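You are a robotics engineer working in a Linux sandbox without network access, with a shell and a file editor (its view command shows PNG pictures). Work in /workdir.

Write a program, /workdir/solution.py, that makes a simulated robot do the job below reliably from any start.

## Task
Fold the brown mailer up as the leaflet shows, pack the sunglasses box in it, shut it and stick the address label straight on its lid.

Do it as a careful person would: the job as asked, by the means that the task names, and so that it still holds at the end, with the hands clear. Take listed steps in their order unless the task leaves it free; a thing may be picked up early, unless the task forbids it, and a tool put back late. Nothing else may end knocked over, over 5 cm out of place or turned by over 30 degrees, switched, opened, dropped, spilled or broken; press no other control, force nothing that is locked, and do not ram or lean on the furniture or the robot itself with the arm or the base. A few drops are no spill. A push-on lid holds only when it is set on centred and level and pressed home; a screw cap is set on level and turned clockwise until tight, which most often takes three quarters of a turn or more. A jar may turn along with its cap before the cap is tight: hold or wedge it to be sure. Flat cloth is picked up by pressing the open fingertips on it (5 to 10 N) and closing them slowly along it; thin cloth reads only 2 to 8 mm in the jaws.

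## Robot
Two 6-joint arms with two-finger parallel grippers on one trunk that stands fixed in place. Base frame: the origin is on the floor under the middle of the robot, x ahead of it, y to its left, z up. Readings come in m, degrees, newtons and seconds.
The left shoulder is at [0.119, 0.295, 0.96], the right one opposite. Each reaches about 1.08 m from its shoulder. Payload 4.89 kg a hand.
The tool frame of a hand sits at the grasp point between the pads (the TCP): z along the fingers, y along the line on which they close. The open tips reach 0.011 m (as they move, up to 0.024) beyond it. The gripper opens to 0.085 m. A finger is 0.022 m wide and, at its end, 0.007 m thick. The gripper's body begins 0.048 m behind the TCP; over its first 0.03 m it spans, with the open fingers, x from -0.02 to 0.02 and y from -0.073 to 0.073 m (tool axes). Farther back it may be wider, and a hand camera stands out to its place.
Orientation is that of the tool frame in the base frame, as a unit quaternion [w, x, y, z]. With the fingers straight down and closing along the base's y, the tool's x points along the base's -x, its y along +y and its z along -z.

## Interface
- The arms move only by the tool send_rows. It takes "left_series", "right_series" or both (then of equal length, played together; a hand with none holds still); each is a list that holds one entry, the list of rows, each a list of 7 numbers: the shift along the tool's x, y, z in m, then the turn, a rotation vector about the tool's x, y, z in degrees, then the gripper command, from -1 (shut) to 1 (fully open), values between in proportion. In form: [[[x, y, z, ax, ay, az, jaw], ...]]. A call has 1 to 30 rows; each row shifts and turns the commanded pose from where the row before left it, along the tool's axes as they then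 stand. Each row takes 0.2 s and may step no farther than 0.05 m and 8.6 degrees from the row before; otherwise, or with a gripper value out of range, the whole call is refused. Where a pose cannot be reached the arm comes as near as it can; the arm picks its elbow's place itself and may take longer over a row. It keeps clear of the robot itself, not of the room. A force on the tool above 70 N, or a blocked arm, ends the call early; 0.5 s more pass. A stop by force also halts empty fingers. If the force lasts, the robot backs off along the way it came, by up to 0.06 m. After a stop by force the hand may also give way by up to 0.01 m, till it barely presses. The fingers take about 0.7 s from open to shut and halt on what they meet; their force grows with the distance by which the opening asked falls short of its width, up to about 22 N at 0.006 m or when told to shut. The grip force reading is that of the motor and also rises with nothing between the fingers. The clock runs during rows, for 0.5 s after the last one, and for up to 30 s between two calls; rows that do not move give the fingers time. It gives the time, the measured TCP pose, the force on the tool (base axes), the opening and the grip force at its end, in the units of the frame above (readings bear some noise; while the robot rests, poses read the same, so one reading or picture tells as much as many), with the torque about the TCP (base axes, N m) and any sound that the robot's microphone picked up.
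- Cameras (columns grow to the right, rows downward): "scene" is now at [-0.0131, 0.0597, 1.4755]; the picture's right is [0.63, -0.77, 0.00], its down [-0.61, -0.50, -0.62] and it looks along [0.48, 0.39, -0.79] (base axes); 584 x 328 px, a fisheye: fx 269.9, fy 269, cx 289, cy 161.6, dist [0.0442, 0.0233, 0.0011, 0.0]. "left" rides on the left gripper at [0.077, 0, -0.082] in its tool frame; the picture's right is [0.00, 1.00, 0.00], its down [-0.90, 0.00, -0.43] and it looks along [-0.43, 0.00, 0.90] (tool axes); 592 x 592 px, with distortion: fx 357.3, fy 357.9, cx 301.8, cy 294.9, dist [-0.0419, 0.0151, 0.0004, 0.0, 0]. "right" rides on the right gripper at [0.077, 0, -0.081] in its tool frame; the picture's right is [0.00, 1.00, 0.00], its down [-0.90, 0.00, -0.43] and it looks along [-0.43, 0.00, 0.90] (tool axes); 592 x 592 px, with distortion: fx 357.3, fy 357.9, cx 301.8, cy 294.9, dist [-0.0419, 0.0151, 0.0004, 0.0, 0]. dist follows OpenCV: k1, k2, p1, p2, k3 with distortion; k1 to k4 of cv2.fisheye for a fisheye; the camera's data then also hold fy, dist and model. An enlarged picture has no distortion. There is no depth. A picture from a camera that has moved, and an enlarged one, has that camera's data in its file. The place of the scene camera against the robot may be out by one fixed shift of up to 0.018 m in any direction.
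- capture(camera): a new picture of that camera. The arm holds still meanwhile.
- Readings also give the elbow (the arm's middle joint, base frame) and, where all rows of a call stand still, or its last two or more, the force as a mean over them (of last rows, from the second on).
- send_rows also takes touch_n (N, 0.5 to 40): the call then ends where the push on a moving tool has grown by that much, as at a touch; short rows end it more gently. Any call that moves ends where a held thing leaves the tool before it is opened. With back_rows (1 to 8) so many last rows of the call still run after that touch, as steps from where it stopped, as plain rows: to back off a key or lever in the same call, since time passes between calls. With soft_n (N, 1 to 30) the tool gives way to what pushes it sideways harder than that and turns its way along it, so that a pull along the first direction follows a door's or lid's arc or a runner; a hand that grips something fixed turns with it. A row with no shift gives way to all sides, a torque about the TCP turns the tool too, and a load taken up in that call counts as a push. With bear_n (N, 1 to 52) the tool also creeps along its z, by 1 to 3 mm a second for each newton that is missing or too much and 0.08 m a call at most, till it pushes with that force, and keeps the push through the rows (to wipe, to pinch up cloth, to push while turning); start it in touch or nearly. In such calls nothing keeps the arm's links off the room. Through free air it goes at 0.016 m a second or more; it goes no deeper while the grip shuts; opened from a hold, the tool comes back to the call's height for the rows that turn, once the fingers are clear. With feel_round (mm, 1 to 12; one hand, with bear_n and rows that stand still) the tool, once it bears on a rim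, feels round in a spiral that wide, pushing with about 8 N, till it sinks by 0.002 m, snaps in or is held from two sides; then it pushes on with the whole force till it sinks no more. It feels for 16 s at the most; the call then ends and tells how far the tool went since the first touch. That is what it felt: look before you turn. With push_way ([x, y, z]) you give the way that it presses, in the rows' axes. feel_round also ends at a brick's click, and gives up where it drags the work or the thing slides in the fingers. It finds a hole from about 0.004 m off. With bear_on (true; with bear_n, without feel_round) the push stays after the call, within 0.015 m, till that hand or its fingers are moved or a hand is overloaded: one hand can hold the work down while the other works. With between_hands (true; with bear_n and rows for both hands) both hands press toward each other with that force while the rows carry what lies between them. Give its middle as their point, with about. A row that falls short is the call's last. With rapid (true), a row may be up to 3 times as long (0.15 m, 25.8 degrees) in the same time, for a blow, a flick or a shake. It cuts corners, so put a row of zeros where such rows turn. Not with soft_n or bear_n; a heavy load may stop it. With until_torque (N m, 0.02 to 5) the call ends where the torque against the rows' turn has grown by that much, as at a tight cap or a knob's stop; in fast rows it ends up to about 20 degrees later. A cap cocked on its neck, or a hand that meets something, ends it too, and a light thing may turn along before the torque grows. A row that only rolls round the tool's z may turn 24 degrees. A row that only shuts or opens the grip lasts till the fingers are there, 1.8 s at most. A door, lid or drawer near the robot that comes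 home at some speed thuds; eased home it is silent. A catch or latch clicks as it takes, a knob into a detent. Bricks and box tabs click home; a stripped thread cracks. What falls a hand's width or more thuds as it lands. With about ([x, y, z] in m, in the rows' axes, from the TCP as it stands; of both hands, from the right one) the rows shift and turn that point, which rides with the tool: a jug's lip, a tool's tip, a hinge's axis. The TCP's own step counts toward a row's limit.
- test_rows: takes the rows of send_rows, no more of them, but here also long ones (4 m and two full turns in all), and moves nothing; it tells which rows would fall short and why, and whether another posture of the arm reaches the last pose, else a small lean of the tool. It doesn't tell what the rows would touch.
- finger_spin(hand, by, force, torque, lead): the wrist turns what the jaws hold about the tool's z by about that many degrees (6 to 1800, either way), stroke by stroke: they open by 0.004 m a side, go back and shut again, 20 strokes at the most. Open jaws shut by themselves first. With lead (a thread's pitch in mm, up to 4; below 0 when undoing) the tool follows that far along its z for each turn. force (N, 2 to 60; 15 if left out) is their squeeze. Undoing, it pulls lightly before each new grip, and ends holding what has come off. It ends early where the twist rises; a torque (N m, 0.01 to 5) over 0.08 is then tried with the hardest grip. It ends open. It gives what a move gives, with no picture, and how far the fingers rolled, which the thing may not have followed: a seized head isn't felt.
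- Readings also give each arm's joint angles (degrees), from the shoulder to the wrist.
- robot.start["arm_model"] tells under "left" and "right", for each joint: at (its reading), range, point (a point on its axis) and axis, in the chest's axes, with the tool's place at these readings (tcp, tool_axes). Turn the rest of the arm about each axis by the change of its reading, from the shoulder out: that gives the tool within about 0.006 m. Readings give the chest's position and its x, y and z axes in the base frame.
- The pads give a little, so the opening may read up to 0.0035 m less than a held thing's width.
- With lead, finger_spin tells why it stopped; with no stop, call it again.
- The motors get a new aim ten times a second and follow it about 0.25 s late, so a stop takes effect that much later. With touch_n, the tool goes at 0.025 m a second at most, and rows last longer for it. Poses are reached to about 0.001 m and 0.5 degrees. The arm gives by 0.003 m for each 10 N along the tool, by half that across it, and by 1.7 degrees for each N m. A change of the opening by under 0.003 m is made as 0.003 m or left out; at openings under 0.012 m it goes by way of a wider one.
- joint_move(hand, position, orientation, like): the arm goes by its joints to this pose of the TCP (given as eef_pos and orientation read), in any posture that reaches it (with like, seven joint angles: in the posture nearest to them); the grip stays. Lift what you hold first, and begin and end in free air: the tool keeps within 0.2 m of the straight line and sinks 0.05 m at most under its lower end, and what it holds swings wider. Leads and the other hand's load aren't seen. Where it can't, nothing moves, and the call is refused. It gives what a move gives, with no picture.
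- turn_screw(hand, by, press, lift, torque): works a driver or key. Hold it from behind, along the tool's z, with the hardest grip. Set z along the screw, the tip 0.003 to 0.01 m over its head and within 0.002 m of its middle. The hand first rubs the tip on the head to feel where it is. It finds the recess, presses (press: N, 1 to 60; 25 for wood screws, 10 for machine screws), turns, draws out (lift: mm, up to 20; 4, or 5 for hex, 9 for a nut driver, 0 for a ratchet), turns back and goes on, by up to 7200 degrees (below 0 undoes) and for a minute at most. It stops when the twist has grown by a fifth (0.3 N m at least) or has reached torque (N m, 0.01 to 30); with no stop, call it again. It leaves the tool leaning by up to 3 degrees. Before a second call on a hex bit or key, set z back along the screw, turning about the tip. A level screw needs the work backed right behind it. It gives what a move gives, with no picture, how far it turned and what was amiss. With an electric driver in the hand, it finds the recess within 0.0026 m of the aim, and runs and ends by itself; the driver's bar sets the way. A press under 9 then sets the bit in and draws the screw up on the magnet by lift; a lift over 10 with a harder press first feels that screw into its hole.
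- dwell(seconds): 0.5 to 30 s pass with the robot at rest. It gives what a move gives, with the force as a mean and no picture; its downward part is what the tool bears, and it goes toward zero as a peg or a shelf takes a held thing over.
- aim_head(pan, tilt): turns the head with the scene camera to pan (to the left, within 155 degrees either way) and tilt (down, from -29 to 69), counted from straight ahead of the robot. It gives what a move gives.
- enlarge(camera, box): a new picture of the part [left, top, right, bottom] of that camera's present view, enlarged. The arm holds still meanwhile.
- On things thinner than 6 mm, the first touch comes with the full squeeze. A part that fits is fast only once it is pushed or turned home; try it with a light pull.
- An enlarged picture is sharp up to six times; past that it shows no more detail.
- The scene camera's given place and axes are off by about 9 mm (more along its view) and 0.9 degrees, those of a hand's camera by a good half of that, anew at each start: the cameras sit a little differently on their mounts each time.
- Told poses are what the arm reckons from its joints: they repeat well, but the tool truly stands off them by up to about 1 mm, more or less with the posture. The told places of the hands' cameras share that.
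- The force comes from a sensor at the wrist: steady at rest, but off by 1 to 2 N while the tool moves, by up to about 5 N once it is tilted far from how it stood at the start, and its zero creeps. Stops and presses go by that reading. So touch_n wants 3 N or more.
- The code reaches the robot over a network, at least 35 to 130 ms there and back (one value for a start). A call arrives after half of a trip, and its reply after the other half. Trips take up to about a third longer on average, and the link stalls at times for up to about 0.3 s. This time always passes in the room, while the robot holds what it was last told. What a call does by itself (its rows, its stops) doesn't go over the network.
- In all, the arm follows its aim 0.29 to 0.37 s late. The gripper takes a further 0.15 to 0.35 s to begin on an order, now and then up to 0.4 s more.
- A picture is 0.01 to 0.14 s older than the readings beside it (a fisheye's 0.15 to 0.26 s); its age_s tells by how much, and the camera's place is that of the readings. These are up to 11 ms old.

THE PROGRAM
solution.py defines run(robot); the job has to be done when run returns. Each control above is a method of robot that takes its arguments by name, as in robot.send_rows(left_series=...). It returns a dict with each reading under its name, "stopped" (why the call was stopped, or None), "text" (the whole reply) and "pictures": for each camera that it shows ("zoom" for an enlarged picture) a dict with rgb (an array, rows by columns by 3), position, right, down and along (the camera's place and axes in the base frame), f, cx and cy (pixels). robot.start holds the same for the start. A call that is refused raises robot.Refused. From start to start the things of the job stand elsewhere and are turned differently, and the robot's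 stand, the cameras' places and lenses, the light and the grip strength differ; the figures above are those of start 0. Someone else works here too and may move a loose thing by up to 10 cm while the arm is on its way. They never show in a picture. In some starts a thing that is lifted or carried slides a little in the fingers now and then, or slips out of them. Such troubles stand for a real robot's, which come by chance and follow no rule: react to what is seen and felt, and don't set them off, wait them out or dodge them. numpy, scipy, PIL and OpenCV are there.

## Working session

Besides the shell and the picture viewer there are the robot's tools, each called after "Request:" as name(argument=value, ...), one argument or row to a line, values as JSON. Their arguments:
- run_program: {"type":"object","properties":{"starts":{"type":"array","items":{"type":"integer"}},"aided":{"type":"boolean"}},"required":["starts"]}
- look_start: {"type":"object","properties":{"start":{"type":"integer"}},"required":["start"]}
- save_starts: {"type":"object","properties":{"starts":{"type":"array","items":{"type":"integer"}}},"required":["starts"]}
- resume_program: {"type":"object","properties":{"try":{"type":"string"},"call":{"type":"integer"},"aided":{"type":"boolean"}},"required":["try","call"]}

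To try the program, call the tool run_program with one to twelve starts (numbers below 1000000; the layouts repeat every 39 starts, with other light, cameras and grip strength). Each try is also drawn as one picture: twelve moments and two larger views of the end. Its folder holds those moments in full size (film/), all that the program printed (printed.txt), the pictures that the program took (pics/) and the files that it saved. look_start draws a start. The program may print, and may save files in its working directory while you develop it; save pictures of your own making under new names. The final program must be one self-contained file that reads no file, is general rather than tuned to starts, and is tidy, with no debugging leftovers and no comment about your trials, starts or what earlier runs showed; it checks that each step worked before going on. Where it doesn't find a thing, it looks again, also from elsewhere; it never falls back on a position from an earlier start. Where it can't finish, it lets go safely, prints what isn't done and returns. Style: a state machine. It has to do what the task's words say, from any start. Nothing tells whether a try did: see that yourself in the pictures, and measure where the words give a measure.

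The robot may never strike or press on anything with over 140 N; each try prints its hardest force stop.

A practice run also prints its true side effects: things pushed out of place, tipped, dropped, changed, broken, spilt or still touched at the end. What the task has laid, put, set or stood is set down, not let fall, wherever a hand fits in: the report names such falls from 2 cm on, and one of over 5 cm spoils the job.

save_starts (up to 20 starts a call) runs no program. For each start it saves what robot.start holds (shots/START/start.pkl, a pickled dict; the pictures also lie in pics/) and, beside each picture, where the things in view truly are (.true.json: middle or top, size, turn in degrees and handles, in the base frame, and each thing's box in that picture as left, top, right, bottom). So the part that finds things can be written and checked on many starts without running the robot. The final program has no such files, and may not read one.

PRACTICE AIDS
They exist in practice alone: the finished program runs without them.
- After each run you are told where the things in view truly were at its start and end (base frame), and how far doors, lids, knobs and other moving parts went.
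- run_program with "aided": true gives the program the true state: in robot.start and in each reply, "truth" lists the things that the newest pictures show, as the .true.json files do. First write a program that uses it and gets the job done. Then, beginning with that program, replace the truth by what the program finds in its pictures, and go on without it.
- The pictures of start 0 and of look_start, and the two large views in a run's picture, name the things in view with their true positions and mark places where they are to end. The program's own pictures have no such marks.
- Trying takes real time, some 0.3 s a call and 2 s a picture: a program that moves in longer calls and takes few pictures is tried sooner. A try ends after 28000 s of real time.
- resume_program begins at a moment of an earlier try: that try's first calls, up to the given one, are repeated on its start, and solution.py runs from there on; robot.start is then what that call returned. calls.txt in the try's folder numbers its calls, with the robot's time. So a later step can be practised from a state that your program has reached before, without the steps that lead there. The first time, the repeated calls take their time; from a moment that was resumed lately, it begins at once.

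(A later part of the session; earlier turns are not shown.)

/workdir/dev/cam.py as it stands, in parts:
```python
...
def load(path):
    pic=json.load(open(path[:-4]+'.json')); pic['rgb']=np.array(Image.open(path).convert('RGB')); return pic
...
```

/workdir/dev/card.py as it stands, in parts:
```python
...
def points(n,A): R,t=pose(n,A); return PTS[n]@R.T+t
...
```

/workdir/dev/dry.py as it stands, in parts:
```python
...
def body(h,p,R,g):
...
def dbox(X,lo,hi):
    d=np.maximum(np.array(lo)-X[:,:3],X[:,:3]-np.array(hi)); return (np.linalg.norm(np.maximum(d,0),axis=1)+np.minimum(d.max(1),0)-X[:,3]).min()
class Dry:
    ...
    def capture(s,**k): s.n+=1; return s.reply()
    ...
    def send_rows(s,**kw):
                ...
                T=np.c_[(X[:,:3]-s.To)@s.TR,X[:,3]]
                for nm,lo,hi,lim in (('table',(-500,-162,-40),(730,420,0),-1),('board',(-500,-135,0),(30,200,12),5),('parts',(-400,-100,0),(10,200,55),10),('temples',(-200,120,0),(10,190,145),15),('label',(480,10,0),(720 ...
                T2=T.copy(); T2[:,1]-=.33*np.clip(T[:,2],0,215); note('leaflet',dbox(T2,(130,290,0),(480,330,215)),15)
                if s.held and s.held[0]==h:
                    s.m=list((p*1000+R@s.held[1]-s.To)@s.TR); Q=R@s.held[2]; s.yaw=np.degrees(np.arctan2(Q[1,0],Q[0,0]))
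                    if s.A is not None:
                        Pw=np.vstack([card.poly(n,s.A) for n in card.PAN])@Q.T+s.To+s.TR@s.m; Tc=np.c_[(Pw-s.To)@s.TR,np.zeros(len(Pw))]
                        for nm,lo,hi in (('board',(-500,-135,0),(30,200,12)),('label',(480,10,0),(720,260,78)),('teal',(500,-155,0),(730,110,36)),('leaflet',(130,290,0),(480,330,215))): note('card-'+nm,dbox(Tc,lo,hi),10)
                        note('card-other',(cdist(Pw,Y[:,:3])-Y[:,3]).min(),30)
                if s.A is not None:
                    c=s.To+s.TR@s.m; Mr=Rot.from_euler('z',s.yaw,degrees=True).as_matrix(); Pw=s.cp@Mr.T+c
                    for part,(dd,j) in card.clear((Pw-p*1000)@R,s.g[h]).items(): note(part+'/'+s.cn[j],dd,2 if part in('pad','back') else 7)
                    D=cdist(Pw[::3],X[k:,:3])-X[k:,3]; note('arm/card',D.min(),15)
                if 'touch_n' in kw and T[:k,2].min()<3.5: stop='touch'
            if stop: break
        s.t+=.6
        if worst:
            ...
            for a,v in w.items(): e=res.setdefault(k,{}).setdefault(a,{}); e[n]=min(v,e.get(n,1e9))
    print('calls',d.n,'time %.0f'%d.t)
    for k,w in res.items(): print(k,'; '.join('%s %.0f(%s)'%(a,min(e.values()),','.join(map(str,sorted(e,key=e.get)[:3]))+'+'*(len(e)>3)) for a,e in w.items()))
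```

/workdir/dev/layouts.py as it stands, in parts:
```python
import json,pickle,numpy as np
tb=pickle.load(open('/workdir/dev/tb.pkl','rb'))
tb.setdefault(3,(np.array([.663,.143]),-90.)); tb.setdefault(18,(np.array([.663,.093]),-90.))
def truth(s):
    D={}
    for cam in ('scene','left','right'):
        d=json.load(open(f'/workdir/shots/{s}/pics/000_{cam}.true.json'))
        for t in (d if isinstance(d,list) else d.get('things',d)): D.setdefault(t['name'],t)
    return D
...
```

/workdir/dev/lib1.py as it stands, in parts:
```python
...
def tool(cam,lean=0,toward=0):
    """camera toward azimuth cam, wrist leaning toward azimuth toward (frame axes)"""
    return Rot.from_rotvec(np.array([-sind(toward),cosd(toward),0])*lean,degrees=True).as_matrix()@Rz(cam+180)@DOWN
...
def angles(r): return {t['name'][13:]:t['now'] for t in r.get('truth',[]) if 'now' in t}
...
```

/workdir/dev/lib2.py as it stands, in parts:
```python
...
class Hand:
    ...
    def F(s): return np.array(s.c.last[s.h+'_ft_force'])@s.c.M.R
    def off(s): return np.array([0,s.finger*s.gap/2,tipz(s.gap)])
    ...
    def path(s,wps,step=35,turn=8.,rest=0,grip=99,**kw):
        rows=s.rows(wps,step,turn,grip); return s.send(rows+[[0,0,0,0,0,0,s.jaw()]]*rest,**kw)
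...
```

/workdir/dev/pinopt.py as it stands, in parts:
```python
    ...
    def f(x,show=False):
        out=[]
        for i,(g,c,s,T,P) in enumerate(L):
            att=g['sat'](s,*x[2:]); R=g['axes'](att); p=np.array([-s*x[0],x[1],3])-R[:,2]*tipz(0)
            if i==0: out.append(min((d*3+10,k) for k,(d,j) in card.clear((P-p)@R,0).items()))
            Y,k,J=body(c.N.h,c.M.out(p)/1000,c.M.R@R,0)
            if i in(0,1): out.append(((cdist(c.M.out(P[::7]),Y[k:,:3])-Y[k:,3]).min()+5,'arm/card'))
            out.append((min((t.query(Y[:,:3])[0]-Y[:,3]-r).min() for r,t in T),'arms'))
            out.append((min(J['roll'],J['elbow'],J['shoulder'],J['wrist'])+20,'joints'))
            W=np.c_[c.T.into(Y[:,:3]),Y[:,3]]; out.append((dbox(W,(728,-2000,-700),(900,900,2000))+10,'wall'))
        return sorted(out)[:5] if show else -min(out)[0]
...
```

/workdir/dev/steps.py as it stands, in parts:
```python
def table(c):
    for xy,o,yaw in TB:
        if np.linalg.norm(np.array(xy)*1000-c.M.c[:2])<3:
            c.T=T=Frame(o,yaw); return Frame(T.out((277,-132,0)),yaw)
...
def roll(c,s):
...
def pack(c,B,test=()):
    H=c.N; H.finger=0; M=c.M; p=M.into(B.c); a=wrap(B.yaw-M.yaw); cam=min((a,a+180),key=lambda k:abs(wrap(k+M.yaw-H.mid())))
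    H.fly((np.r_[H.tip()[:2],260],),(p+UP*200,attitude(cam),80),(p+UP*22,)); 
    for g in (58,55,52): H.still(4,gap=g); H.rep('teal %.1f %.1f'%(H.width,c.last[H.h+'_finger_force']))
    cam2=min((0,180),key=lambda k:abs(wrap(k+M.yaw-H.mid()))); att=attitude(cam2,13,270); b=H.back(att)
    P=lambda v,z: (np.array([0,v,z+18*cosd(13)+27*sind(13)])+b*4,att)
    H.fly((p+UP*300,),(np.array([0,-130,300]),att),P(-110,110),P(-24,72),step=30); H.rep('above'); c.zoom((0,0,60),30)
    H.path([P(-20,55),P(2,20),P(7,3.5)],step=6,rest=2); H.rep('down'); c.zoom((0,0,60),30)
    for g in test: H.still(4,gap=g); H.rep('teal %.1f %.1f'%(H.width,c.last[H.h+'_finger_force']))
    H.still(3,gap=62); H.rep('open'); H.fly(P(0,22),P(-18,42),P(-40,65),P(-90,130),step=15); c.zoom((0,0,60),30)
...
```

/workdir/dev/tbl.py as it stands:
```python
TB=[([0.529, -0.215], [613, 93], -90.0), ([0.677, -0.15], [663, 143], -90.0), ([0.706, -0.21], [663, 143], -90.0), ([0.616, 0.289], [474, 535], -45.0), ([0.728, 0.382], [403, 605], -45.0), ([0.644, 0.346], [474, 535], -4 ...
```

```bash
mkdir -p /workdir/src; cd /workdir; python - <<'E'
import pickle,numpy as np
s=pickle.load(open('shots/2/start.pkl','rb')); m=s['arm_model']['right']; print(np.array(m['point']),np.array(m['axis']),m['at'],s['chest position'])
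E
cat > src/a_geometry.py <<'E'
"""Fold the mailer, pack the sunglasses box in it, shut it and stick the label on its lid.

Lengths are in mm and angles in degrees.  Places are given in frames that lie on the table top.
In the mailer's frame u runs to its right, v toward its lid and z up, from the middle of its floor.
"""
import re

import cv2
import numpy as np
from scipy.ndimage import map_coordinates
from scipy.spatial.transform import Rotation

TABLE_HEIGHT = 740.0
U, V, UP = np.eye(3)
SIDES = (-1, 1)


class Trouble(Exception):
    """A step did not go as it should."""


# ---------------------------------------------------------------- geometry

def sind(angle):
    return np.sin(np.radians(angle))


def cosd(angle):
    return np.cos(np.radians(angle))


def wrap(angle, period=360):
    return (angle + period / 2) % period - period / 2


def heading(angle):
    return np.array([cosd(angle), sind(angle), 0.0])


def bearing(vector):
    return np.degrees(np.arctan2(vector[1], vector[0]))


def length(vector):
    return float(np.linalg.norm(vector))


def turned(vector):
    """The rotation matrix of a rotation vector."""
    return Rotation.from_rotvec(vector, degrees=True).as_matrix()


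def arc(*angles, step=8):
    """Angles that run from each of the given ones to the next."""
    return np.concatenate([np.linspace(a, b, int(abs(b - a) / step) + 2) for a, b in zip(angles, angles[1:])])


def at_height(point, z):
    return np.array([point[0], point[1], z])


class Frame:
    """A place and a turn on the table top."""

    def __init__(self, centre, yaw):
        self.centre = at_height(centre, TABLE_HEIGHT)
        self.yaw = float(yaw)
        self.axes = turned(UP * yaw)

    def out(self, points):
        return self.centre + np.asarray(points, float) @ self.axes.T

    def into(self, points):
        return (np.asarray(points, float) - self.centre) @ self.axes

    def moved(self, x=0.0, y=0.0, turn=0.0):
        return Frame(self.out((x, y, 0)), self.yaw + turn)

    def swung(self, pivot, turn):
        return self.moved(*(pivot - turned(UP * turn) @ pivot)[:2], turn)

    def offset(self, other):
        """How far the other frame lies off, and by how much it is turned."""
        return length(other.centre - self.centre), abs(wrap(other.yaw - self.yaw))


def attitude(camera, lean=0.0, toward=0.0):
    """A tool that points down, its camera toward one bearing and its wrist leaning toward another."""
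    return np.array([camera, lean * cosd(toward), lean * sind(toward)])


def sided(side, camera, lean, toward):
    """An attitude as given for the mailer's left side, mirrored for its right."""
    return attitude(camera, lean, toward) if side < 0 else attitude(180 - camera, lean, 180 - toward)


def tool_axes(pose):
    return turned([-pose[2], pose[1], 0]) @ turned(UP * pose[0]) @ np.diag([1.0, -1.0, -1.0])


def attitude_of(axes, camera_near):
    wrist = -axes[:, 2]
    level = length(wrist[:2])
    lean = np.degrees(np.arctan2(level, wrist[2])) * wrist[:2] / max(level, 1e-9)
    camera = bearing(turned([lean[1], -lean[0], 0]) @ axes[:, 0])
    return np.array([camera_near + wrap(camera - camera_near), *lean])


def wristward(pose):
    return -tool_axes(pose)[:, 2]


# ---------------------------------------------------------------- the things

def both_ways(outline, flip):
    """An outline together with its mirror image."""
    return list(outline) + [(u * flip[0], v * flip[1]) for u, v in outline[::-1]]


def mailer_panels():
    """For each panel: the one it hangs on, a point and the axis of its crease, and its flat outline."""
    across, along = (-1, 1), (1, -1)
    panels = {
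        'floor': (None, None, None, both_ways([(98.3, -59), (98.3, 59)], across)),
        'front': ('floor', -59 * V, -U, both_ways([(0, -111), (8, -114), (11, -122), (95, -122), (95, -59)], across)),
        'back': ('floor', 59 * V, U, both_ways([(95, 59), (95, 121.7)], across)),
        'lid': ('back', 121.7 * V, U, both_ways([(87.3, 121.7), (87.3, 236.6)], across)),
        'tuck': ('lid', 236.6 * V, U, both_ways([(83, 236.6), (83, 276), (77, 290), (63, 296)], across)),
    }
    ear = [(95, 62.5), (150, 62.5), (150, 105), (123, 119.5), (95, 119.5)]
    wing = [(87.3, 125), (90, 125), (115, 135), (130, 153), (142, 175), (142, 215), (90, 232), (87.3, 232)]
    for side in SIDES:
        for name, parent, crease, outline in (
                ('front ear', 'front', 95, [(u, -v) for u, v in ear]),
                ('back ear', 'back', 95, ear),
                ('outer', 'floor', 98.3, both_ways([(98.3, 60.5), (161.3, 60.5)], along)),
                ('top', ('outer', side), 161.3, both_ways([(161.3, 56), (168.3, 56)], along)),
                ('inner', ('top', side), 168.3, both_ways([(168.3, 55), (230.5, 53.5)], along)),
                ('wing', 'lid', 87.3, wing)):
            panels[name, side] = (parent, side * crease * U, -side * V, [(side * u, v) for u, v in outline])
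    return panels


PANELS = mailer_panels()
CARD = 3.0
WALL_TOP = 66.0
BOX_SIZE = np.array([155.0, 54.0, 36.0])
LABEL_SIZE = 100.0
LABEL_CREASE = np.array([0.0, -LABEL_SIZE / 6, 75.0])


def mailer_plates(folds):
    """The under and upper face of each panel in the mailer's frame, with the creases at these angles."""
    placed, plates = {}, {}
    for name, (parent, point, axis, outline) in PANELS.items():
        axes, shift = placed.get(parent, (np.eye(3), np.zeros(3)))
        if folds.get(name):
            crease, fold = point + UP * CARD / 2, turned(axis * folds[name])
            axes, shift = axes @ fold, shift + axes @ (crease - fold @ crease)
        placed[name] = axes, shift
        plates[name] = np.array([[(u, v, z) for u, v in outline] for z in (0, CARD)]) @ axes.T + shift
    return plates


def block(low, high):
    """The under and upper face of a block between two corners."""
    corners = [(low[0], low[1]), (high[0], low[1]), (high[0], high[1]), (low[0], high[1])]
    return np.array([[(x, y, z) for x, y in corners] for z in (low[2], high[2])], float)


BOX = block(BOX_SIZE * (-0.5, -0.5, 0), BOX_SIZE * (0.5, 0.5, 1))
FEEDER = block((-57, -20, 0), (57, 86, 74))

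E
cat > src/b_hand.py <<'E'

# ---------------------------------------------------------------- the robot

FULL_GAP = 85.0
ROWS_A_CALL = 30
ROWS_A_SECOND = 5


def tip_reach(gap):
    """How far the fingertips stand out beyond the TCP at this opening."""
    return np.sqrt(57.2 ** 2 - (gap / 2 - 5.5) ** 2) - 32.6


class Rig:
    """The robot, its last readings, the sounds it heard and the frame in which places are given."""

    def __init__(self, robot):
        self.robot = robot
        self.readings = robot.start
        self.sounds = []
        self.frame = Frame((600, 0), -90)
        self.hands = [Hand(self, 'left', -1), Hand(self, 'right', 1)]

    def send(self, **arguments):
        self.readings = self.robot.send_rows(**arguments)
        for line in re.findall(r'heard: (.*)', self.readings['text']):
            self.sounds += re.findall(r'\w+', line)
        return self.readings


class Hand:
    """One arm.  A waypoint is (place, attitude, opening); what is left out stays as it was.

    The place is that of the fingertips' middle or, after lead_with, that of one finger's tip.
    """

    def __init__(self, rig, name, side):
        self.rig, self.name, self.side = rig, name, side
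        start = rig.readings
        self.shoulder = (np.array(start['arm_model'][name]['point'][1]) + start['chest position']) * 1000
        self.gap = min(FULL_GAP, self.width)
        self.finger = 0
        self.carrying = False
        self.position = np.zeros(3)
        self.pose = attitude(self.easy_bearing())
        self.resync()

    # -- readings

    @property
    def width(self):
        return self.rig.readings[self.name + '_gripper_width'] * 1000

    @property
    def force(self):
        return np.array(self.rig.readings[self.name + '_ft_force']) @ self.rig.frame.axes

    @property
    def tip(self):
        position, axes = self.measured()
        return self.rig.frame.into(position + axes @ self.tip_offset(self.gap))

    def measured(self):
        w, x, y, z = self.rig.readings[self.name + '_orientation']
        return np.array(self.rig.readings[self.name + '_eef_pos']) * 1000, Rotation.from_quat([x, y, z, w]).as_matrix()

    def resync(self, samples=1):
        """Draw the reckoned pose toward the measured one; rows are steps from the reckoned pose."""
        position, axes = self.measured()
        self.position = self.position + (position - self.position) / samples
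        self.pose = self.pose + (attitude_of(axes, self.pose[0]) - self.pose) / samples
        self.samples = samples - 1

    # -- poses

    def tip_offset(self, gap):
        return np.array([0, self.finger * gap / 2, tip_reach(gap)])

    def lead_with(self, pose=None, way=None):
        """Let places mean the tip of the finger that lies this way; with no arguments, the middle again."""
        self.finger = 0 if pose is None else np.sign(tool_axes(pose)[:, 1] @ way)

    def easy_bearing(self):
        """The camera's bearing in the base frame with the wrist in the middle of its range."""
        return 180 + bearing(self.rig.frame.centre - self.shoulder) - 12 * self.side

    def easiest(self, *bearings):
        return min(bearings, key=lambda camera: abs(wrap(camera + self.rig.frame.yaw - self.easy_bearing())))

    def in_base(self, pose):
        frame, easy = self.rig.frame, self.easy_bearing()
        return np.array([easy + wrap(pose[0] + frame.yaw - easy), *(frame.axes[:2, :2] @ pose[1:])])

    def links(self, position, axes):
        """The arm as rods (end, end, radius) with its TCP at this pose, and the reach that is left over."""
        wrist = position - 242 * axes[:, 2]
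        span = wrist - self.shoulder
        swing = bearing(span) - self.side * np.degrees(np.arcsin(min(1, 133 / length(span[:2]))))
        outward, inward = heading(swing), self.side * heading(swing + 90)
        stub = np.cross(inward, axes[:, 2])
        knee = wrist + 100 * self.side * stub / max(length(stub), 1e-6)
        ahead, above = (knee - self.shoulder) @ outward, (knee - self.shoulder)[2]
        stretch = np.hypot(ahead, above)
        opening = np.arccos(np.clip((425 ** 2 + stretch ** 2 - 392 ** 2) / (850 * stretch), -1, 1))
        rise = np.arctan2(above, ahead) + opening
        elbow = self.shoulder + 425 * (outward * np.cos(rise) + UP * np.sin(rise))
        forearm = knee - 127 * inward
        rods = [(self.shoulder + 138 * inward, elbow + 138 * inward, 60), (elbow + 150 * inward, elbow, 60),
                (elbow, forearm, 42), (forearm - 20 * inward, knee, 42), (knee, wrist, 42),
                (wrist - 20 * axes[:, 2], position - 60 * axes[:, 2], 42)]
        return rods, 817 - stretch

    # -- moving

    def plan(self, waypoints, step, turn, grip):
        """One (tip in the base frame, attitude in the base frame, opening) for each row."""
        last = self.position + tool_axes(self.pose) @ self.tip_offset(self.gap), self.pose, self.gap
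        aims = []
        for aim in waypoints:
            aim = [old if new is None else new for new, old in zip(aim, last)]
            shift, swing, squeeze = (new - old for new, old in zip(aim, last))
            rows = max(length(shift) / step, (abs(swing[0]) + length(swing[1:])) / turn, abs(squeeze) / grip, 1)
            for part in np.linspace(0, 1, int(np.ceil(rows)) + 1)[1:]:
                aims.append((last[0] + shift * part, last[1] + swing * part, last[2] + squeeze * part))
            last = aim
        return aims

    def play(self, aims, **options):
        """Send one call's rows; tell why it ended early, if it did."""
        rows = []
        for tip, pose, gap in aims:
            before, axes = tool_axes(self.pose), tool_axes(pose)
            position = tip - axes @ self.tip_offset(gap)
            swing = Rotation.from_matrix(before.T @ axes).as_rotvec(degrees=True)
            row = [*((position - self.position) @ before / 1000), *swing, np.clip(2 * gap / FULL_GAP - 1, -1, 1)]
            rows.append([float(number) for number in row])
            self.position, self.pose, self.gap = position, pose, gap
        reply = self.rig.send(**{self.name + '_series': [rows]}, **options)
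        why = reply['stopped'] or ('out of reach' if 'out of reach' in reply['text'] else None)
        if why or 'bear_n' in options:
            self.resync()
        return why

    def follow(self, waypoints, step=35, turn=8, grip=FULL_GAP, wait=0.0, **options):
        """Go through the waypoints and then wait; tell why the arm stopped, if it did."""
        frame = self.rig.frame
        waypoints = [(*waypoint, None, None)[:3] for waypoint in waypoints]
        waypoints = [(None if place is None else frame.out(place), None if pose is None else self.in_base(pose), gap)
                     for place, pose, gap in waypoints]
        aims = self.plan(waypoints, step, turn, grip)
        aims += aims[-1:] * round(wait * ROWS_A_SECOND)
        while aims:
            why = self.play(aims[:ROWS_A_CALL], **options)
            if why and 'held thing' in why and not self.carrying:
                row = re.search(r'row (\d+)', why)
                aims = self.plan(aims[int(row.group(1)) - 1 if row else 0:], step, turn, grip)
            elif why:
                return why
            else:
                aims = aims[ROWS_A_CALL:]
        return None

    def move(self, *waypoints, **options):
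        why = self.follow(waypoints, **options)
        if why:
            raise Trouble(f'the {self.name} arm stopped: {why}')

    def fly(self, *waypoints, **options):
        """Move and end in free air, where the readings can correct the reckoned pose."""
        self.move(*waypoints, wait=0.2, **options)
        self.resync(min(self.samples + 2, 4))

    def grip(self, gap, wait=0.0):
        """Open or shut the fingers while the hand stays where it is."""
        self.gap = gap
        self.move((None,), wait=wait)

    def touch(self, place, force=5):
        """Go toward a place until the fingers meet something."""
        why = self.follow([(place,)], step=4, touch_n=force)
        if not why or 'touch' not in why:
            raise Trouble(f'the {self.name} hand felt nothing: {why}')

    def press(self, force, *waypoints, **options):
        """Push straight down with this force, standing still or along the waypoints."""
        down = [float(part) for part in -self.measured()[1][2]]
        if not waypoints:
            waypoints, options = [(None,)], dict(options, wait=1.4)
        self.move(*waypoints, bear_n=force, push_way=down, **options)

    def land(self, place, pose, height=150, force=5):
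        """Come in along the tool with shut fingers and touch down on a place."""
        self.lead_with()
        back = wristward(pose)
        self.fly((place + back * height / back[2], pose, 0), (place + back * 15 + UP * 8,))
        self.touch(place - UP * 8, force)

    def pin(self, place, pose, height=150, force=30):
        """Land on a place and keep pressing on it while the other hand works."""
        self.land(place, pose, height)
        self.press(force, bear_on=True)

    def withdraw(self, height=150):
        """Lift off and back away along the tool."""
        back = -self.measured()[1][:, 2] @ self.rig.frame.axes
        clear = self.tip + UP * 12
        self.fly((clear,), (clear + back * max(0, height - clear[2]) / max(back[2], 0.5),))

    def above(self, height):
        """The waypoint straight over the fingertips at this height, or where they are if that is higher."""
        return (at_height(self.tip, max(self.tip[2], height)),)

    def sighting(self, target, distance, pose):
        """The waypoint from which the hand's camera sees the target clear of the fingers."""
        self.lead_with()
        camera = np.array([77, 0, -82]) + distance * np.array([-sind(12), 0, cosd(12)])
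        return target + tool_axes(pose) @ (self.tip_offset(FULL_GAP) - camera), pose, FULL_GAP

E
```

```text
[[ 0.06   -0.42    0.    ]
 [ 0.1206 -0.296   0.    ]
 [ 0.1206 -0.296   0.    ]
 [-0.0713 -0.348   0.3978]
 [ 0.2656 -0.5127  0.2837]
 [ 0.3214 -0.3986  0.2837]
 [ 0.4112 -0.4425  0.1837]] [[ 0.000e+00  0.000e+00  1.000e+00]
 [ 4.391e-01  8.984e-01  0.000e+00]
 [ 0.000e+00  0.000e+00  0.000e+00]
 [ 4.391e-01  8.984e-01  0.000e+00]
 [-4.391e-01 -8.984e-01  0.000e+00]
 [-8.984e-01  4.391e-01 -2.000e-04]
 [ 2.000e-04 -1.000e-04 -1.000e+00]] [-26.05, -20.61, 0.0, 127.53, 106.93, 90.0, -26.11] [0.0001, -0.0003, 0.96]
```

```bash
cd /workdir; sed -i "s/\['point'\]\[1\]/['point'][0]/" src/b_hand.py; cat > src/d_job.py <<'E'

# ---------------------------------------------------------------- paths of the fingers

def pushing(crease, flat, upright, radius, angles, pose):
    """Waypoints that push a flap round its crease; it points along flat at 0 degrees and along upright at 90."""
    waypoints = []
    for angle in angles:
        now = pose(angle) if callable(pose) else pose
        along, face = flat * cosd(angle) + upright * sind(angle), upright * cosd(angle) - flat * sind(angle)
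        depth = CARD / 2 + abs(face @ tool_axes(now)[:, :2]) @ (11, 7)
        waypoints.append((crease + along * radius - face * depth, now))
    return waypoints


def raising(crease, flat, size, overlap, angles, pose):
    """Waypoints that carry a flap's free edge on the fingers' side, then push with their tips once it is steeper."""
    waypoints = []
    for angle in angles:
        now = pose(angle) if callable(pose) else pose
        across, closing, forward = tool_axes(now).T
        along, face = flat * cosd(angle) + UP * sind(angle), UP * cosd(angle) - flat * sind(angle)
        if forward @ face < 0:
            edge = crease + along * size - face * (CARD / 2 + 7 * abs(closing @ face))
            waypoints.append((edge - 11 * np.sign(across @ face) * across + forward * overlap, now))
        else:
            waypoints += pushing(crease, flat, UP, size - overlap, [angle], now)
    return waypoints


def sloping(angle):
    """The way along a sheet that rises toward the front at this angle."""
    return np.array([0, -cosd(angle), sind(angle)])


def label_pose(slope, skew):
    """Jaws that hold such a sheet by its faces, the wrist swung to the left in its plane by skew."""
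    forward = sind(skew) * U - cosd(skew) * sloping(slope)
    across = cosd(skew) * U + sind(skew) * sloping(slope)
    return attitude_of(np.c_[across, np.cross(forward, across), forward], 0)


def astride_tuck(lid, tuck, reach):
    """A point on the outside of the lid near its front edge, and one on the outside of the tuck flap."""
    def along(angle):
        return np.array([0, -sind(angle), cosd(angle)])

    corner = np.array([0, 59, 64.2]) + 114.9 * along(lid)
    return (corner - 30 * along(lid) + CARD / 2 * along(lid - 90),
            corner + reach * along(lid + tuck) + CARD / 2 * along(lid + tuck - 90))


# ---------------------------------------------------------------- the job

# Working places in the bench frame, whose origin is the table's front right corner.
OVERHANG_PLACE = (-451, 30)
SIDE_PLACE = (-466, 97)
PACKING_PLACE = (-425, 150)
PICKING_PLACE = (-198, 85)
BLANK_ROOM = -198

UPRIGHT = 86
LABEL_PLACE = np.array([15.0, 1.5, 65.0])
PINCH_SIDEWAYS = -35.0


class Job:
    """The state machine.  Each state is a method that does one step, checks it and names the next state."""

    def __init__(self, robot):
        self.rig = Rig(robot)
        self.eyes = Eyes(self.rig)
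        self.near = self.far = self.bench = self.mailer = self.box = self.feeder = self.free = None
        self.folds = {}
        self.side = 0
        self.pinch = self.label_grip = None

    # -- looking

    def place_mailer(self, frame):
        self.mailer = self.rig.frame = frame

    def look(self):
        """Measure the mailer's place and creases afresh; tell how far off it was."""
        frame, self.folds = self.eyes.mailer(self.mailer, self.folds)
        distance, turn = self.mailer.offset(frame)
        self.place_mailer(frame)
        return distance + 3 * turn

    def hover(self, hand, *waypoints):
        """Fly to a place over the mailer and look from there, following it if it has been moved."""
        for _ in range(4):
            hand.fly(*waypoints)
            if self.look() < 15:
                return
            waypoints = waypoints[-1:]
        raise Trouble('the mailer does not stay in place')

    def stand_off(self):
        """Take the far hand out of the way, to where it sees the mailer."""
        self.rig.frame = self.mailer
        toward = bearing(self.mailer.into(self.far.shoulder))
        self.far.fly(self.far.above(200), self.far.sighting(UP * 40, 480, attitude(toward, 38, toward)))

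    def survey(self):
        self.place_mailer(self.eyes.find_blank())
        self.near, self.far = sorted(self.rig.hands, key=lambda hand: length(hand.shoulder - self.mailer.centre))
        self.stand_off()
        views = [self.eyes.snap(self.far)]
        middle = V * 70
        home = bearing(self.mailer.into(self.near.shoulder) - middle)
        for swing, distance in ((-85, 470), (0, 520), (85, 470)):
            self.near.fly(self.near.sighting(middle, distance, attitude(home + swing, 8, home)))
            views += [self.eyes.snap(self.near), self.eyes.overview()]
        self.place_mailer(self.eyes.calibrate(views, self.mailer))
        self.bench, self.free = self.eyes.bench(views, self.mailer)
        self.box, self.feeder = self.eyes.find_box(views), self.eyes.find_feeder(views)
        return 'make_room'

    # -- laying the blank ready

    def shove_box(self, shift):
        """Slide the sunglasses box over the table under a fingertip; shift tells how far, given its frame."""
        hand, pose = self.near, attitude(300, 33, 205)
        self.rig.frame = self.bench
        hand.lead_with()
        hand.fly(hand.above(280))
        top = self.over_box(lambda top: (top + wristward(pose) * 200, pose, 0))
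        way = at_height(shift(self.box), 0)
        hand.land(top, pose, height=60, force=4)
        hand.press(9)
        hand.press(9, (hand.tip + way * 1.1,), step=8)
        hand.withdraw(200)
        self.box = self.eyes.box(Frame(self.box.centre + self.bench.axes @ way, self.box.yaw))

    def over_box(self, waypoint):
        """Fly to a waypoint that depends on the box's top and look, until the box is where it was thought."""
        for _ in range(4):
            self.near.fly(waypoint(self.rig.frame.into(self.box.out(UP * BOX_SIZE[2]))))
            before, self.box = self.box, self.eyes.box(self.box)
            if before.offset(self.box)[0] < 12:
                return self.rig.frame.into(self.box.out(UP * BOX_SIZE[2]))
        raise Trouble('the sunglasses box does not stay in place')

    def make_room(self):
        def shift(box):
            corners = self.bench.into(box.out(BOX[0])).min(axis=0)
            return max(0, BLANK_ROOM + 10 - corners[0]), max(0, 20 - corners[1])

        if shift(self.box)[0] > 10:
            self.shove_box(shift)
            if shift(self.box)[0] > 15:
                raise Trouble('the sunglasses box is still in the way')
        return 'align'

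    def align(self):
        """Turn and slide the blank until its front wall sticks out over the table's edge."""
        goal = self.bench.moved(*OVERHANG_PLACE)
        self.rig.frame = self.mailer
        for _ in range(20):
            distance, turn = self.mailer.offset(goal)
            if distance < 6 and turn < 1.5:
                return 'lift_back'
            turn, place = next_move(self.mailer, goal, self.free, self.bench, self.box)
            if turn:
                self.turn_blank(turn)
            else:
                self.slide_blank(place)
            self.near.fly(self.near.above(200))
            self.look()
        raise Trouble('the blank does not come to lie at the table\'s edge')

    def slide_blank(self, place):
        hand, spot = self.near, np.array([0, 35, CARD])
        pose = attitude(270 + wrap(self.bench.yaw - self.mailer.yaw))
        hand.lead_with()
        self.hover(hand, hand.above(150), (spot + UP * 150, pose, 0))
        way = at_height(self.mailer.into(place), 0)
        hand.land(spot, pose, height=60)
        hand.press(15)
        hand.press(15, (hand.tip + way * (1.2 + 4 / length(way)),), step=8)
        hand.withdraw(60)
        self.place_mailer(self.mailer.moved(*way[:2]))

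    def turn_blank(self, turn):
        """Push the tuck flap sideways; the blank swings about its floor."""
        hand, side = self.near, np.sign(turn)
        spot, aside = np.array([side * 94, 256, 0.5]), side * 15 * U
        camera = hand.easiest(turn / 2, turn / 2 + 180) - turn / 2
        hand.lead_with()
        self.hover(hand, hand.above(150), (spot + aside + UP * 150, attitude(camera), 0))
        hand.fly((spot + aside + UP * 12,))
        swing = [(BLANK_PIVOT + turned(UP * angle) @ (spot - BLANK_PIVOT), attitude(camera + angle))
                 for angle in arc(0, turn, step=3)]
        hand.move((spot + aside,), *swing, step=8)
        clear = swing[-1][0] + turned(UP * turn) @ aside / 2
        hand.fly((clear,), (clear + UP * 60,))
        self.place_mailer(self.mailer.swung(BLANK_PIVOT, turn))

    # -- front and back walls

    def lift_back(self):
        """Tip the blank over the table's edge, get a finger under the tuck flap and break the back crease."""
        hand, helper, side = self.near, self.far, self.near.side
        outward = 90 - 55 * side
        pose, way = attitude(outward + 180, 42, outward), heading(outward)
        helper_pose, seesaw = attitude(270, 25, 270 - 45 * side), np.array([-25 * side, -85, CARD])

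        def lifting(*angles):
            return raising(np.array([80 * side, 59, CARD / 2]), V, 217, 20, arc(*angles, step=6), pose)

        under = at_height(lifting(9, 9)[0][0] - way * 4, 11)
        hand.lead_with()
        helper.lead_with()
        hand.fly(hand.above(150), (under + way * 30 + UP * 120, pose, 0))
        self.hover(helper, (seesaw + wristward(helper_pose) * 150, helper_pose, 0))
        hand.fly((under + way * 30 + UP * 120,), (under + way * 40,))
        helper.fly((seesaw + UP * 15,))
        helper.move((seesaw - UP * 13,), step=4, wait=0.4)
        hand.move((under,), step=12)
        helper.fly((seesaw + UP * 30,), step=6)
        helper.pin(np.array([0, 25, CARD]), helper_pose, height=60)
        hand.move(*lifting(9, 68), step=15, wait=0.4)
        hand.fly(*lifting(68, 18), step=25)
        hand.fly((hand.tip + way * 40,))
        helper.withdraw(100)
        self.folds['back'] = 32
        self.look()
        if self.folds['back'] < 20:
            raise Trouble('the back wall did not come up')
        return 'raise_back'

    def raise_back(self):
        """Fold the back wall far over, so that it springs back to upright."""
        hand, helper, side = self.near, self.far, self.near.side
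        crease = np.array([30 * side, 59, CARD / 2])

        def pose(angle):
            return attitude(270, np.interp(angle, (30, 70), (20, 14)), np.interp(angle, (60, 120), (90, 90 - 50 * side)))

        def by_tuck(*angles):
            return raising(crease, V, 237, 22, arc(*angles, step=6), pose)

        def by_wall(radius, *angles):
            return pushing(crease, V, UP, radius, arc(*angles), pose)

        helper.pin(np.array([-185 * side, 0, CARD]), attitude(270, 15, 270 - 45 * side), height=100)
        start = min(self.folds['back'] - 12, 70)
        place, first_pose = by_tuck(start, start)[0]
        hand.fly((hand.tip + V * 30,), (place + V * 10, first_pose))
        for _ in range(3):
            hand.move(*by_tuck(start, 125), *by_wall(120, 135, 135), *by_wall(48, 135, 135), step=20, wait=0.4)
            for _ in range(2):
                hand.move(*by_wall(48, 135, 166), step=6, wait=8)
                hand.move(*by_wall(48, 166, 125), step=10)
            start = 66
            hand.move(*by_wall(215, 125, 125), *by_tuck(125, start), step=25, wait=0.6)
            self.folds.update({'back': 92, ('back ear', -1): -40, ('back ear', 1): -40})
            self.look()
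            if self.folds['back'] >= UPRIGHT:
                break
        hand.fly((hand.tip + (0, 15, 70),), ((side * 60, 100, 310),), ((side * 60, 0, 320),))
        helper.withdraw()
        if self.folds['back'] < UPRIGHT - 6:
            raise Trouble('the back wall does not stay up')
        return 'raise_front'

    def raise_front(self):
        hand, helper, side = self.far, self.near, self.near.side
        outward = 270 - 15 * side
        pose = attitude(outward + 180, 40, outward)

        def folding(*angles):
            return raising(np.array([-45 * side, -59, CARD / 2]), -V, 63, 16, arc(*angles, step=10), pose)

        start = min(max(self.folds.get('front', 0) - 10, 0), 66)
        under = folding(start, start)[0][0] - UP * 10
        hand.lead_with()
        self.hover(hand, (under + (-60 * side, -40, 170), pose, 0))
        helper.pin(np.array([65 * side, 27, CARD]), attitude(270, 23, 270 + 38 * side))
        self.look()
        hand.fly((under + (0, -30, 60),), (under - V * 30,), (under,))
        for _ in range(3):
            hand.move(*folding(start, 166), step=10, wait=8)
            hand.move(*folding(166, 110, 166), step=10, wait=8)
            start = 62
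            hand.move(*folding(166, start), step=12, wait=0.6)
            self.folds.update({'front': 92, ('front ear', -1): -33, ('front ear', 1): -33})
            self.look()
            if self.folds['front'] >= UPRIGHT:
                break
        hand.fly((hand.tip + (0, -40, 100),))
        self.stand_off()
        helper.withdraw()
        if self.folds['front'] < UPRIGHT - 6:
            raise Trouble('the front wall does not stay up')
        self.side = -side
        return 'present_side'

    # -- holding and turning the mailer

    def take_hold(self):
        """Pinch the front wall with the near hand, away from the side that is to be worked on."""
        hand, first = self.near, self.side != self.near.side
        spot = np.array([-self.side * (48 if first else 38), -59, 29.0])
        pose = sided(self.side, 0, 14 if first else 10, 0)
        back = wristward(pose)
        hand.lead_with()
        self.hover(hand, hand.above(150), (spot + back * 120 - V * 18, pose, 40))
        hand.fly((spot + back * 50 - V * 4,), (spot,))
        hand.grip(0)
        self.pinch = spot, pose
        if not 1.2 < hand.width < 6:
            raise Trouble('the front wall is not between the fingers')

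    def let_go(self):
        (spot, pose), hand = self.pinch, self.near
        hand.move((hand.tip + UP,))
        hand.grip(30)
        self.pinch = None
        hand.fly((spot + wristward(pose) * 50,), (spot + wristward(pose) * 120 - V * 18,))

    def carry(self, goal, way=0, detour=0):
        """Slide the held mailer to a new frame, turning it the given way round."""
        (spot, pose), start = self.pinch, self.mailer
        turn = wrap(goal.yaw - start.yaw)
        turn += 360 * way if turn * way < -30 else 0
        waypoints = []
        for part in np.linspace(0, 1, 25)[1:]:
            swing = turned(UP * turn * part)
            aside = self.bench.axes @ U * detour * np.sin(np.pi * part ** 2)
            centre = start.into(start.centre + (goal.centre - start.centre) * part ** 2 + aside)
            waypoints.append((centre + swing @ spot, np.r_[pose[0] + turn * part, swing[:2, :2] @ pose[1:]]))
        self.near.carrying = True
        try:
            self.near.move(*waypoints, step=20, turn=6)
        finally:
            self.near.carrying = False
        self.place_mailer(goal)

    def present_side(self):
        """Turn the mailer so that one side faces the far arm, and hold it down."""
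        side, place = self.side, self.bench.out((*SIDE_PLACE, 0))
        second = side == self.near.side
        yaw = bearing(self.far.shoulder - place) - (90 - 90 * side) - 3 + (14 if second and side < 0 else 0)
        self.take_hold()
        self.carry(Frame(place, yaw), way=side * second, detour=30 * side * second)
        self.near.press(15, bear_on=True)
        self.look()
        return 'fold_ears'

    # -- one side

    def fold_ears(self):
        side, hand = self.side, self.far

        def back_pose(angle):
            return sided(side, *(np.interp(angle, (-55, 10, 50, 130), values) for values in
                                 ((250, 260, 270, 255), (44, 46, 44, 30), (160, 176, 195, 258))))

        hand.lead_with()
        for name, end, pose in (('back ear', 1, back_pose), ('front ear', -1, sided(side, 265, 26, 195))):
            def folding(*angles):
                return pushing(np.array([side * 95, end * 59, 33]), side * U, -end * V, 42, arc(*angles, step=14), pose)

            place, first_pose = folding(-68, -68)[0]
            hand.fly((place + wristward(first_pose) * 130, first_pose, 0))
            if end > 0:
                self.look()
            hand.fly((place,))
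            hand.move(*folding(-68, 160), step=14, wait=3)
            hand.fly(*folding(160, 60), (folding(60, 60)[0][0] + (side * 50, 0, 80),), step=20)
            self.folds[name, side] = 90
        if side != self.near.side:
            hand.fly(((side * 200, 0, 150), sided(side, 250, 35, 180)), ((side * 200, 105, 150),), ((side * 130, 105, 150),))
            hand.move(((side * 130, 50, 150),), step=12, wait=0.6)
            hand.fly(((side * 130, 90, 150),), ((side * 210, 90, 150),))
        return 'raise_side'

    def raise_side(self):
        """Lift the side flap against the ears and break the crease at the top of the wall."""
        side, hand = self.side, self.far
        pose = sided(side, 180, 35, 192)
        lifting = raising(np.array([side * 98.3, -15, CARD / 2]), side * U, 132, 18, arc(0, 90), pose)
        under = lifting[0][0] - UP * 12
        hand.fly((under + (side * 35, 0, 140), pose, 0))
        self.look()
        hand.fly((under + side * 35 * U,), (under,))
        hand.move(*lifting, step=12, wait=0.4)
        hand.move(*[((side * u, -15, z),) for u, z in ((90, 104), (80, 100), (70, 94), (62, 85), (58, 77))], step=8, wait=1)
        hand.fly(*[((side * u, -15, z),) for u, z in ((70, 100), (100, 115), (200, 115))], step=20)
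        self.folds.update({('outer', side): 48, ('top', side): 36})
        return 'roll_side'

    def roll_side(self):
        """Straddle the wall, roll the inner wall down over the ears and press its tabs home."""
        side, hand = self.side, self.far

        def outer_finger(u, z, lean, gap):
            return (side * u, -12, z), sided(side, 270, lean, 180) - (0, 0, 7), gap

        def through(*places):
            return [outer_finger(*place) for place in places]

        self.rig.sounds.clear()
        hand.lead_with(attitude(270), side * U)
        hand.fly(*through((215, 110, 30, 55), (215, 90, 50, 55), (190, 35, 55, 55)))
        hand.move(*through((160, 45, 55, 55), (130, 55, 55, 55), (102, 55, 48, 55), (101, 55, 25, 55), (101, 56, 0, 56),
                           (101, 48, 0, 55)), step=8, turn=5, wait=0.4)
        if hand.force[2] > 15:
            raise Trouble('the inner wall jams on the ears')
        hand.move(*through((101, 35, 0, 47), (101, 26, 0, 38), (101, 22, 0, 30), (101, 22, 0, 24), (101, 23, 0, 18),
                           (101, 24, 0, 12)), step=2.5, grip=2.5, wait=0.6)
        hand.lead_with()
        hand.move(outer_finger(95, 24, 0, 2), wait=1)
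        hand.grip(28, wait=0.6)
        hand.fly(((side * 95, -12, 85),))
        hand.fly(((side * 94, -5, 76), None, 0))
        hand.touch((side * 94, -5, 55))
        hand.press(18)
        hand.withdraw()
        if 'click' not in self.rig.sounds:
            raise Trouble('the tabs did not click home')
        self.folds.update({(name, side): 90 for name in ('outer', 'top', 'inner')}, front=90, back=90)
        return 'crease_tuck' if side == self.near.side else 'fold_wing'

    def crease_tuck(self):
        side, hand = self.side, self.far

        def on_tuck(u, angle, gap):
            return (side * u, 59 - 33 * sind(angle), 179 + 33 * cosd(angle)), sided(side, 180 - angle, 90, 180), gap

        hand.fly(((side * 220, 20, 230), sided(side, 180, 50, 180), 50))
        self.look()
        hand.fly(on_tuck(130, 0, 50), on_tuck(60, 0, 50))
        hand.grip(0)
        if not 1.2 < hand.width < 6:
            raise Trouble('the tuck flap is not between the fingers')
        hand.move(*[on_tuck(60, angle, 0) for angle in arc(0, 98)], turn=6, wait=0.6)
        hand.move(*[on_tuck(60, angle, 0) for angle in arc(98, 60)], turn=6)
        hand.grip(36)
        hand.fly(on_tuck(150, 60, 36), ((side * 220, 20, 220), sided(side, 180, 70, 180)))
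        self.folds['tuck'] = 50
        return 'fold_wing'

    def fold_wing(self):
        """Sweep the wing forward with one finger and squeeze it against the lid, so that it stays square."""
        side, hand = self.side, self.far
        pose = sided(side, 180, 55, 180)

        def folding(*angles):
            waypoints = []
            for angle in arc(*angles):
                radius = np.interp(angle, (90, 130), (46, 42))
                u = 87.3 + np.interp(angle, (0, 60), (0, 6.3)) + radius * cosd(angle) + 1.5 * sind(angle)
                v = 59 - radius * sind(angle) + 1.5 * cosd(angle) + np.interp(angle, (0, 45, 80, 100), (13.5, 7, 7, 0))
                waypoints.append(((side * u, v, 116), pose, np.interp(angle, (105, 125), (50, 61.5 - v))))
            return waypoints

        hand.lead_with(pose, -V)
        hand.fly(((side * 215, 40, 170), pose, 50), ((side * 200, 90, 150),))
        self.look()
        hand.fly(((side * 133, 90, 116),))
        hand.move(*folding(0, 90, 160), step=8, grip=5, wait=5)
        hand.move(*folding(160, 70), step=8, grip=5, wait=0.6)
        hand.fly(((side * 200, 30, 150),))
        self.folds['wing', side] = 92
        self.look()
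        self.stand_off()
        if side == self.near.side:
            return 'face_front'
        self.let_go()
        self.side = -side
        return 'present_side'

    # -- packing and shutting

    def face_front(self):
        place = self.bench.out((*PACKING_PLACE, 0))
        self.near.move((self.near.tip + UP / 2,))
        self.carry(Frame(place, bearing(self.near.shoulder - place) + 90), way=-self.side)
        self.let_go()
        self.look()
        return 'fetch_box'

    def fetch_box(self):
        """Bring the sunglasses box to where the hand can take it from straight above."""
        def shift(box):
            return (PICKING_PLACE - self.bench.into(box.centre)[:2])

        for _ in range(3):
            if length(shift(self.box)) < 30:
                return 'pack'
            self.shove_box(shift)
        raise Trouble('the sunglasses box does not slide')

    def pack(self):
        hand = self.near
        self.rig.frame = self.bench

        def across_box():
            turn = self.box.yaw - self.bench.yaw
            return attitude(hand.easiest(turn, turn + 180))

        hand.lead_with()
        hand.fly(hand.above(260))
        top = self.over_box(lambda top: (top + UP * 170, across_box(), 80))
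        hand.fly((top + UP * 30, across_box()), (top - UP * 14,))
        for gap in (58, 55, 52):
            hand.grip(gap, wait=0.6)
        if hand.width < 52.7:
            raise Trouble('the sunglasses box is not between the fingers')
        self.rig.frame = self.mailer
        pose = attitude(hand.easiest(0, 180), 13, 270)

        def box_at(v, z):
            return np.array([0, v, z + 18 * cosd(13) + 27 * sind(13)]) + wristward(pose) * 4, pose

        hand.carrying = True
        hand.fly(hand.above(130), step=20)
        hand.fly(((170, -170, 135),), box_at(-150, 105), step=25)
        self.look()
        hand.fly(box_at(-110, 110), box_at(-24, 72), step=20)
        hand.move(box_at(-20, 55), box_at(2, 20), box_at(7, 3.5), step=6, wait=0.4)
        hand.carrying = False
        hand.grip(62, wait=0.4)
        hand.fly(box_at(0, 22), box_at(-18, 42), box_at(-40, 65), box_at(-90, 130), step=15)
        self.box = self.mailer
        self.look()
        return 'shut'

    def shut(self):
        """Bring the lid down, bend the tuck flap in behind the front wall and press the lid home."""
        hand, helper, side = self.near, self.far, self.far.side

        def leaning(angle):
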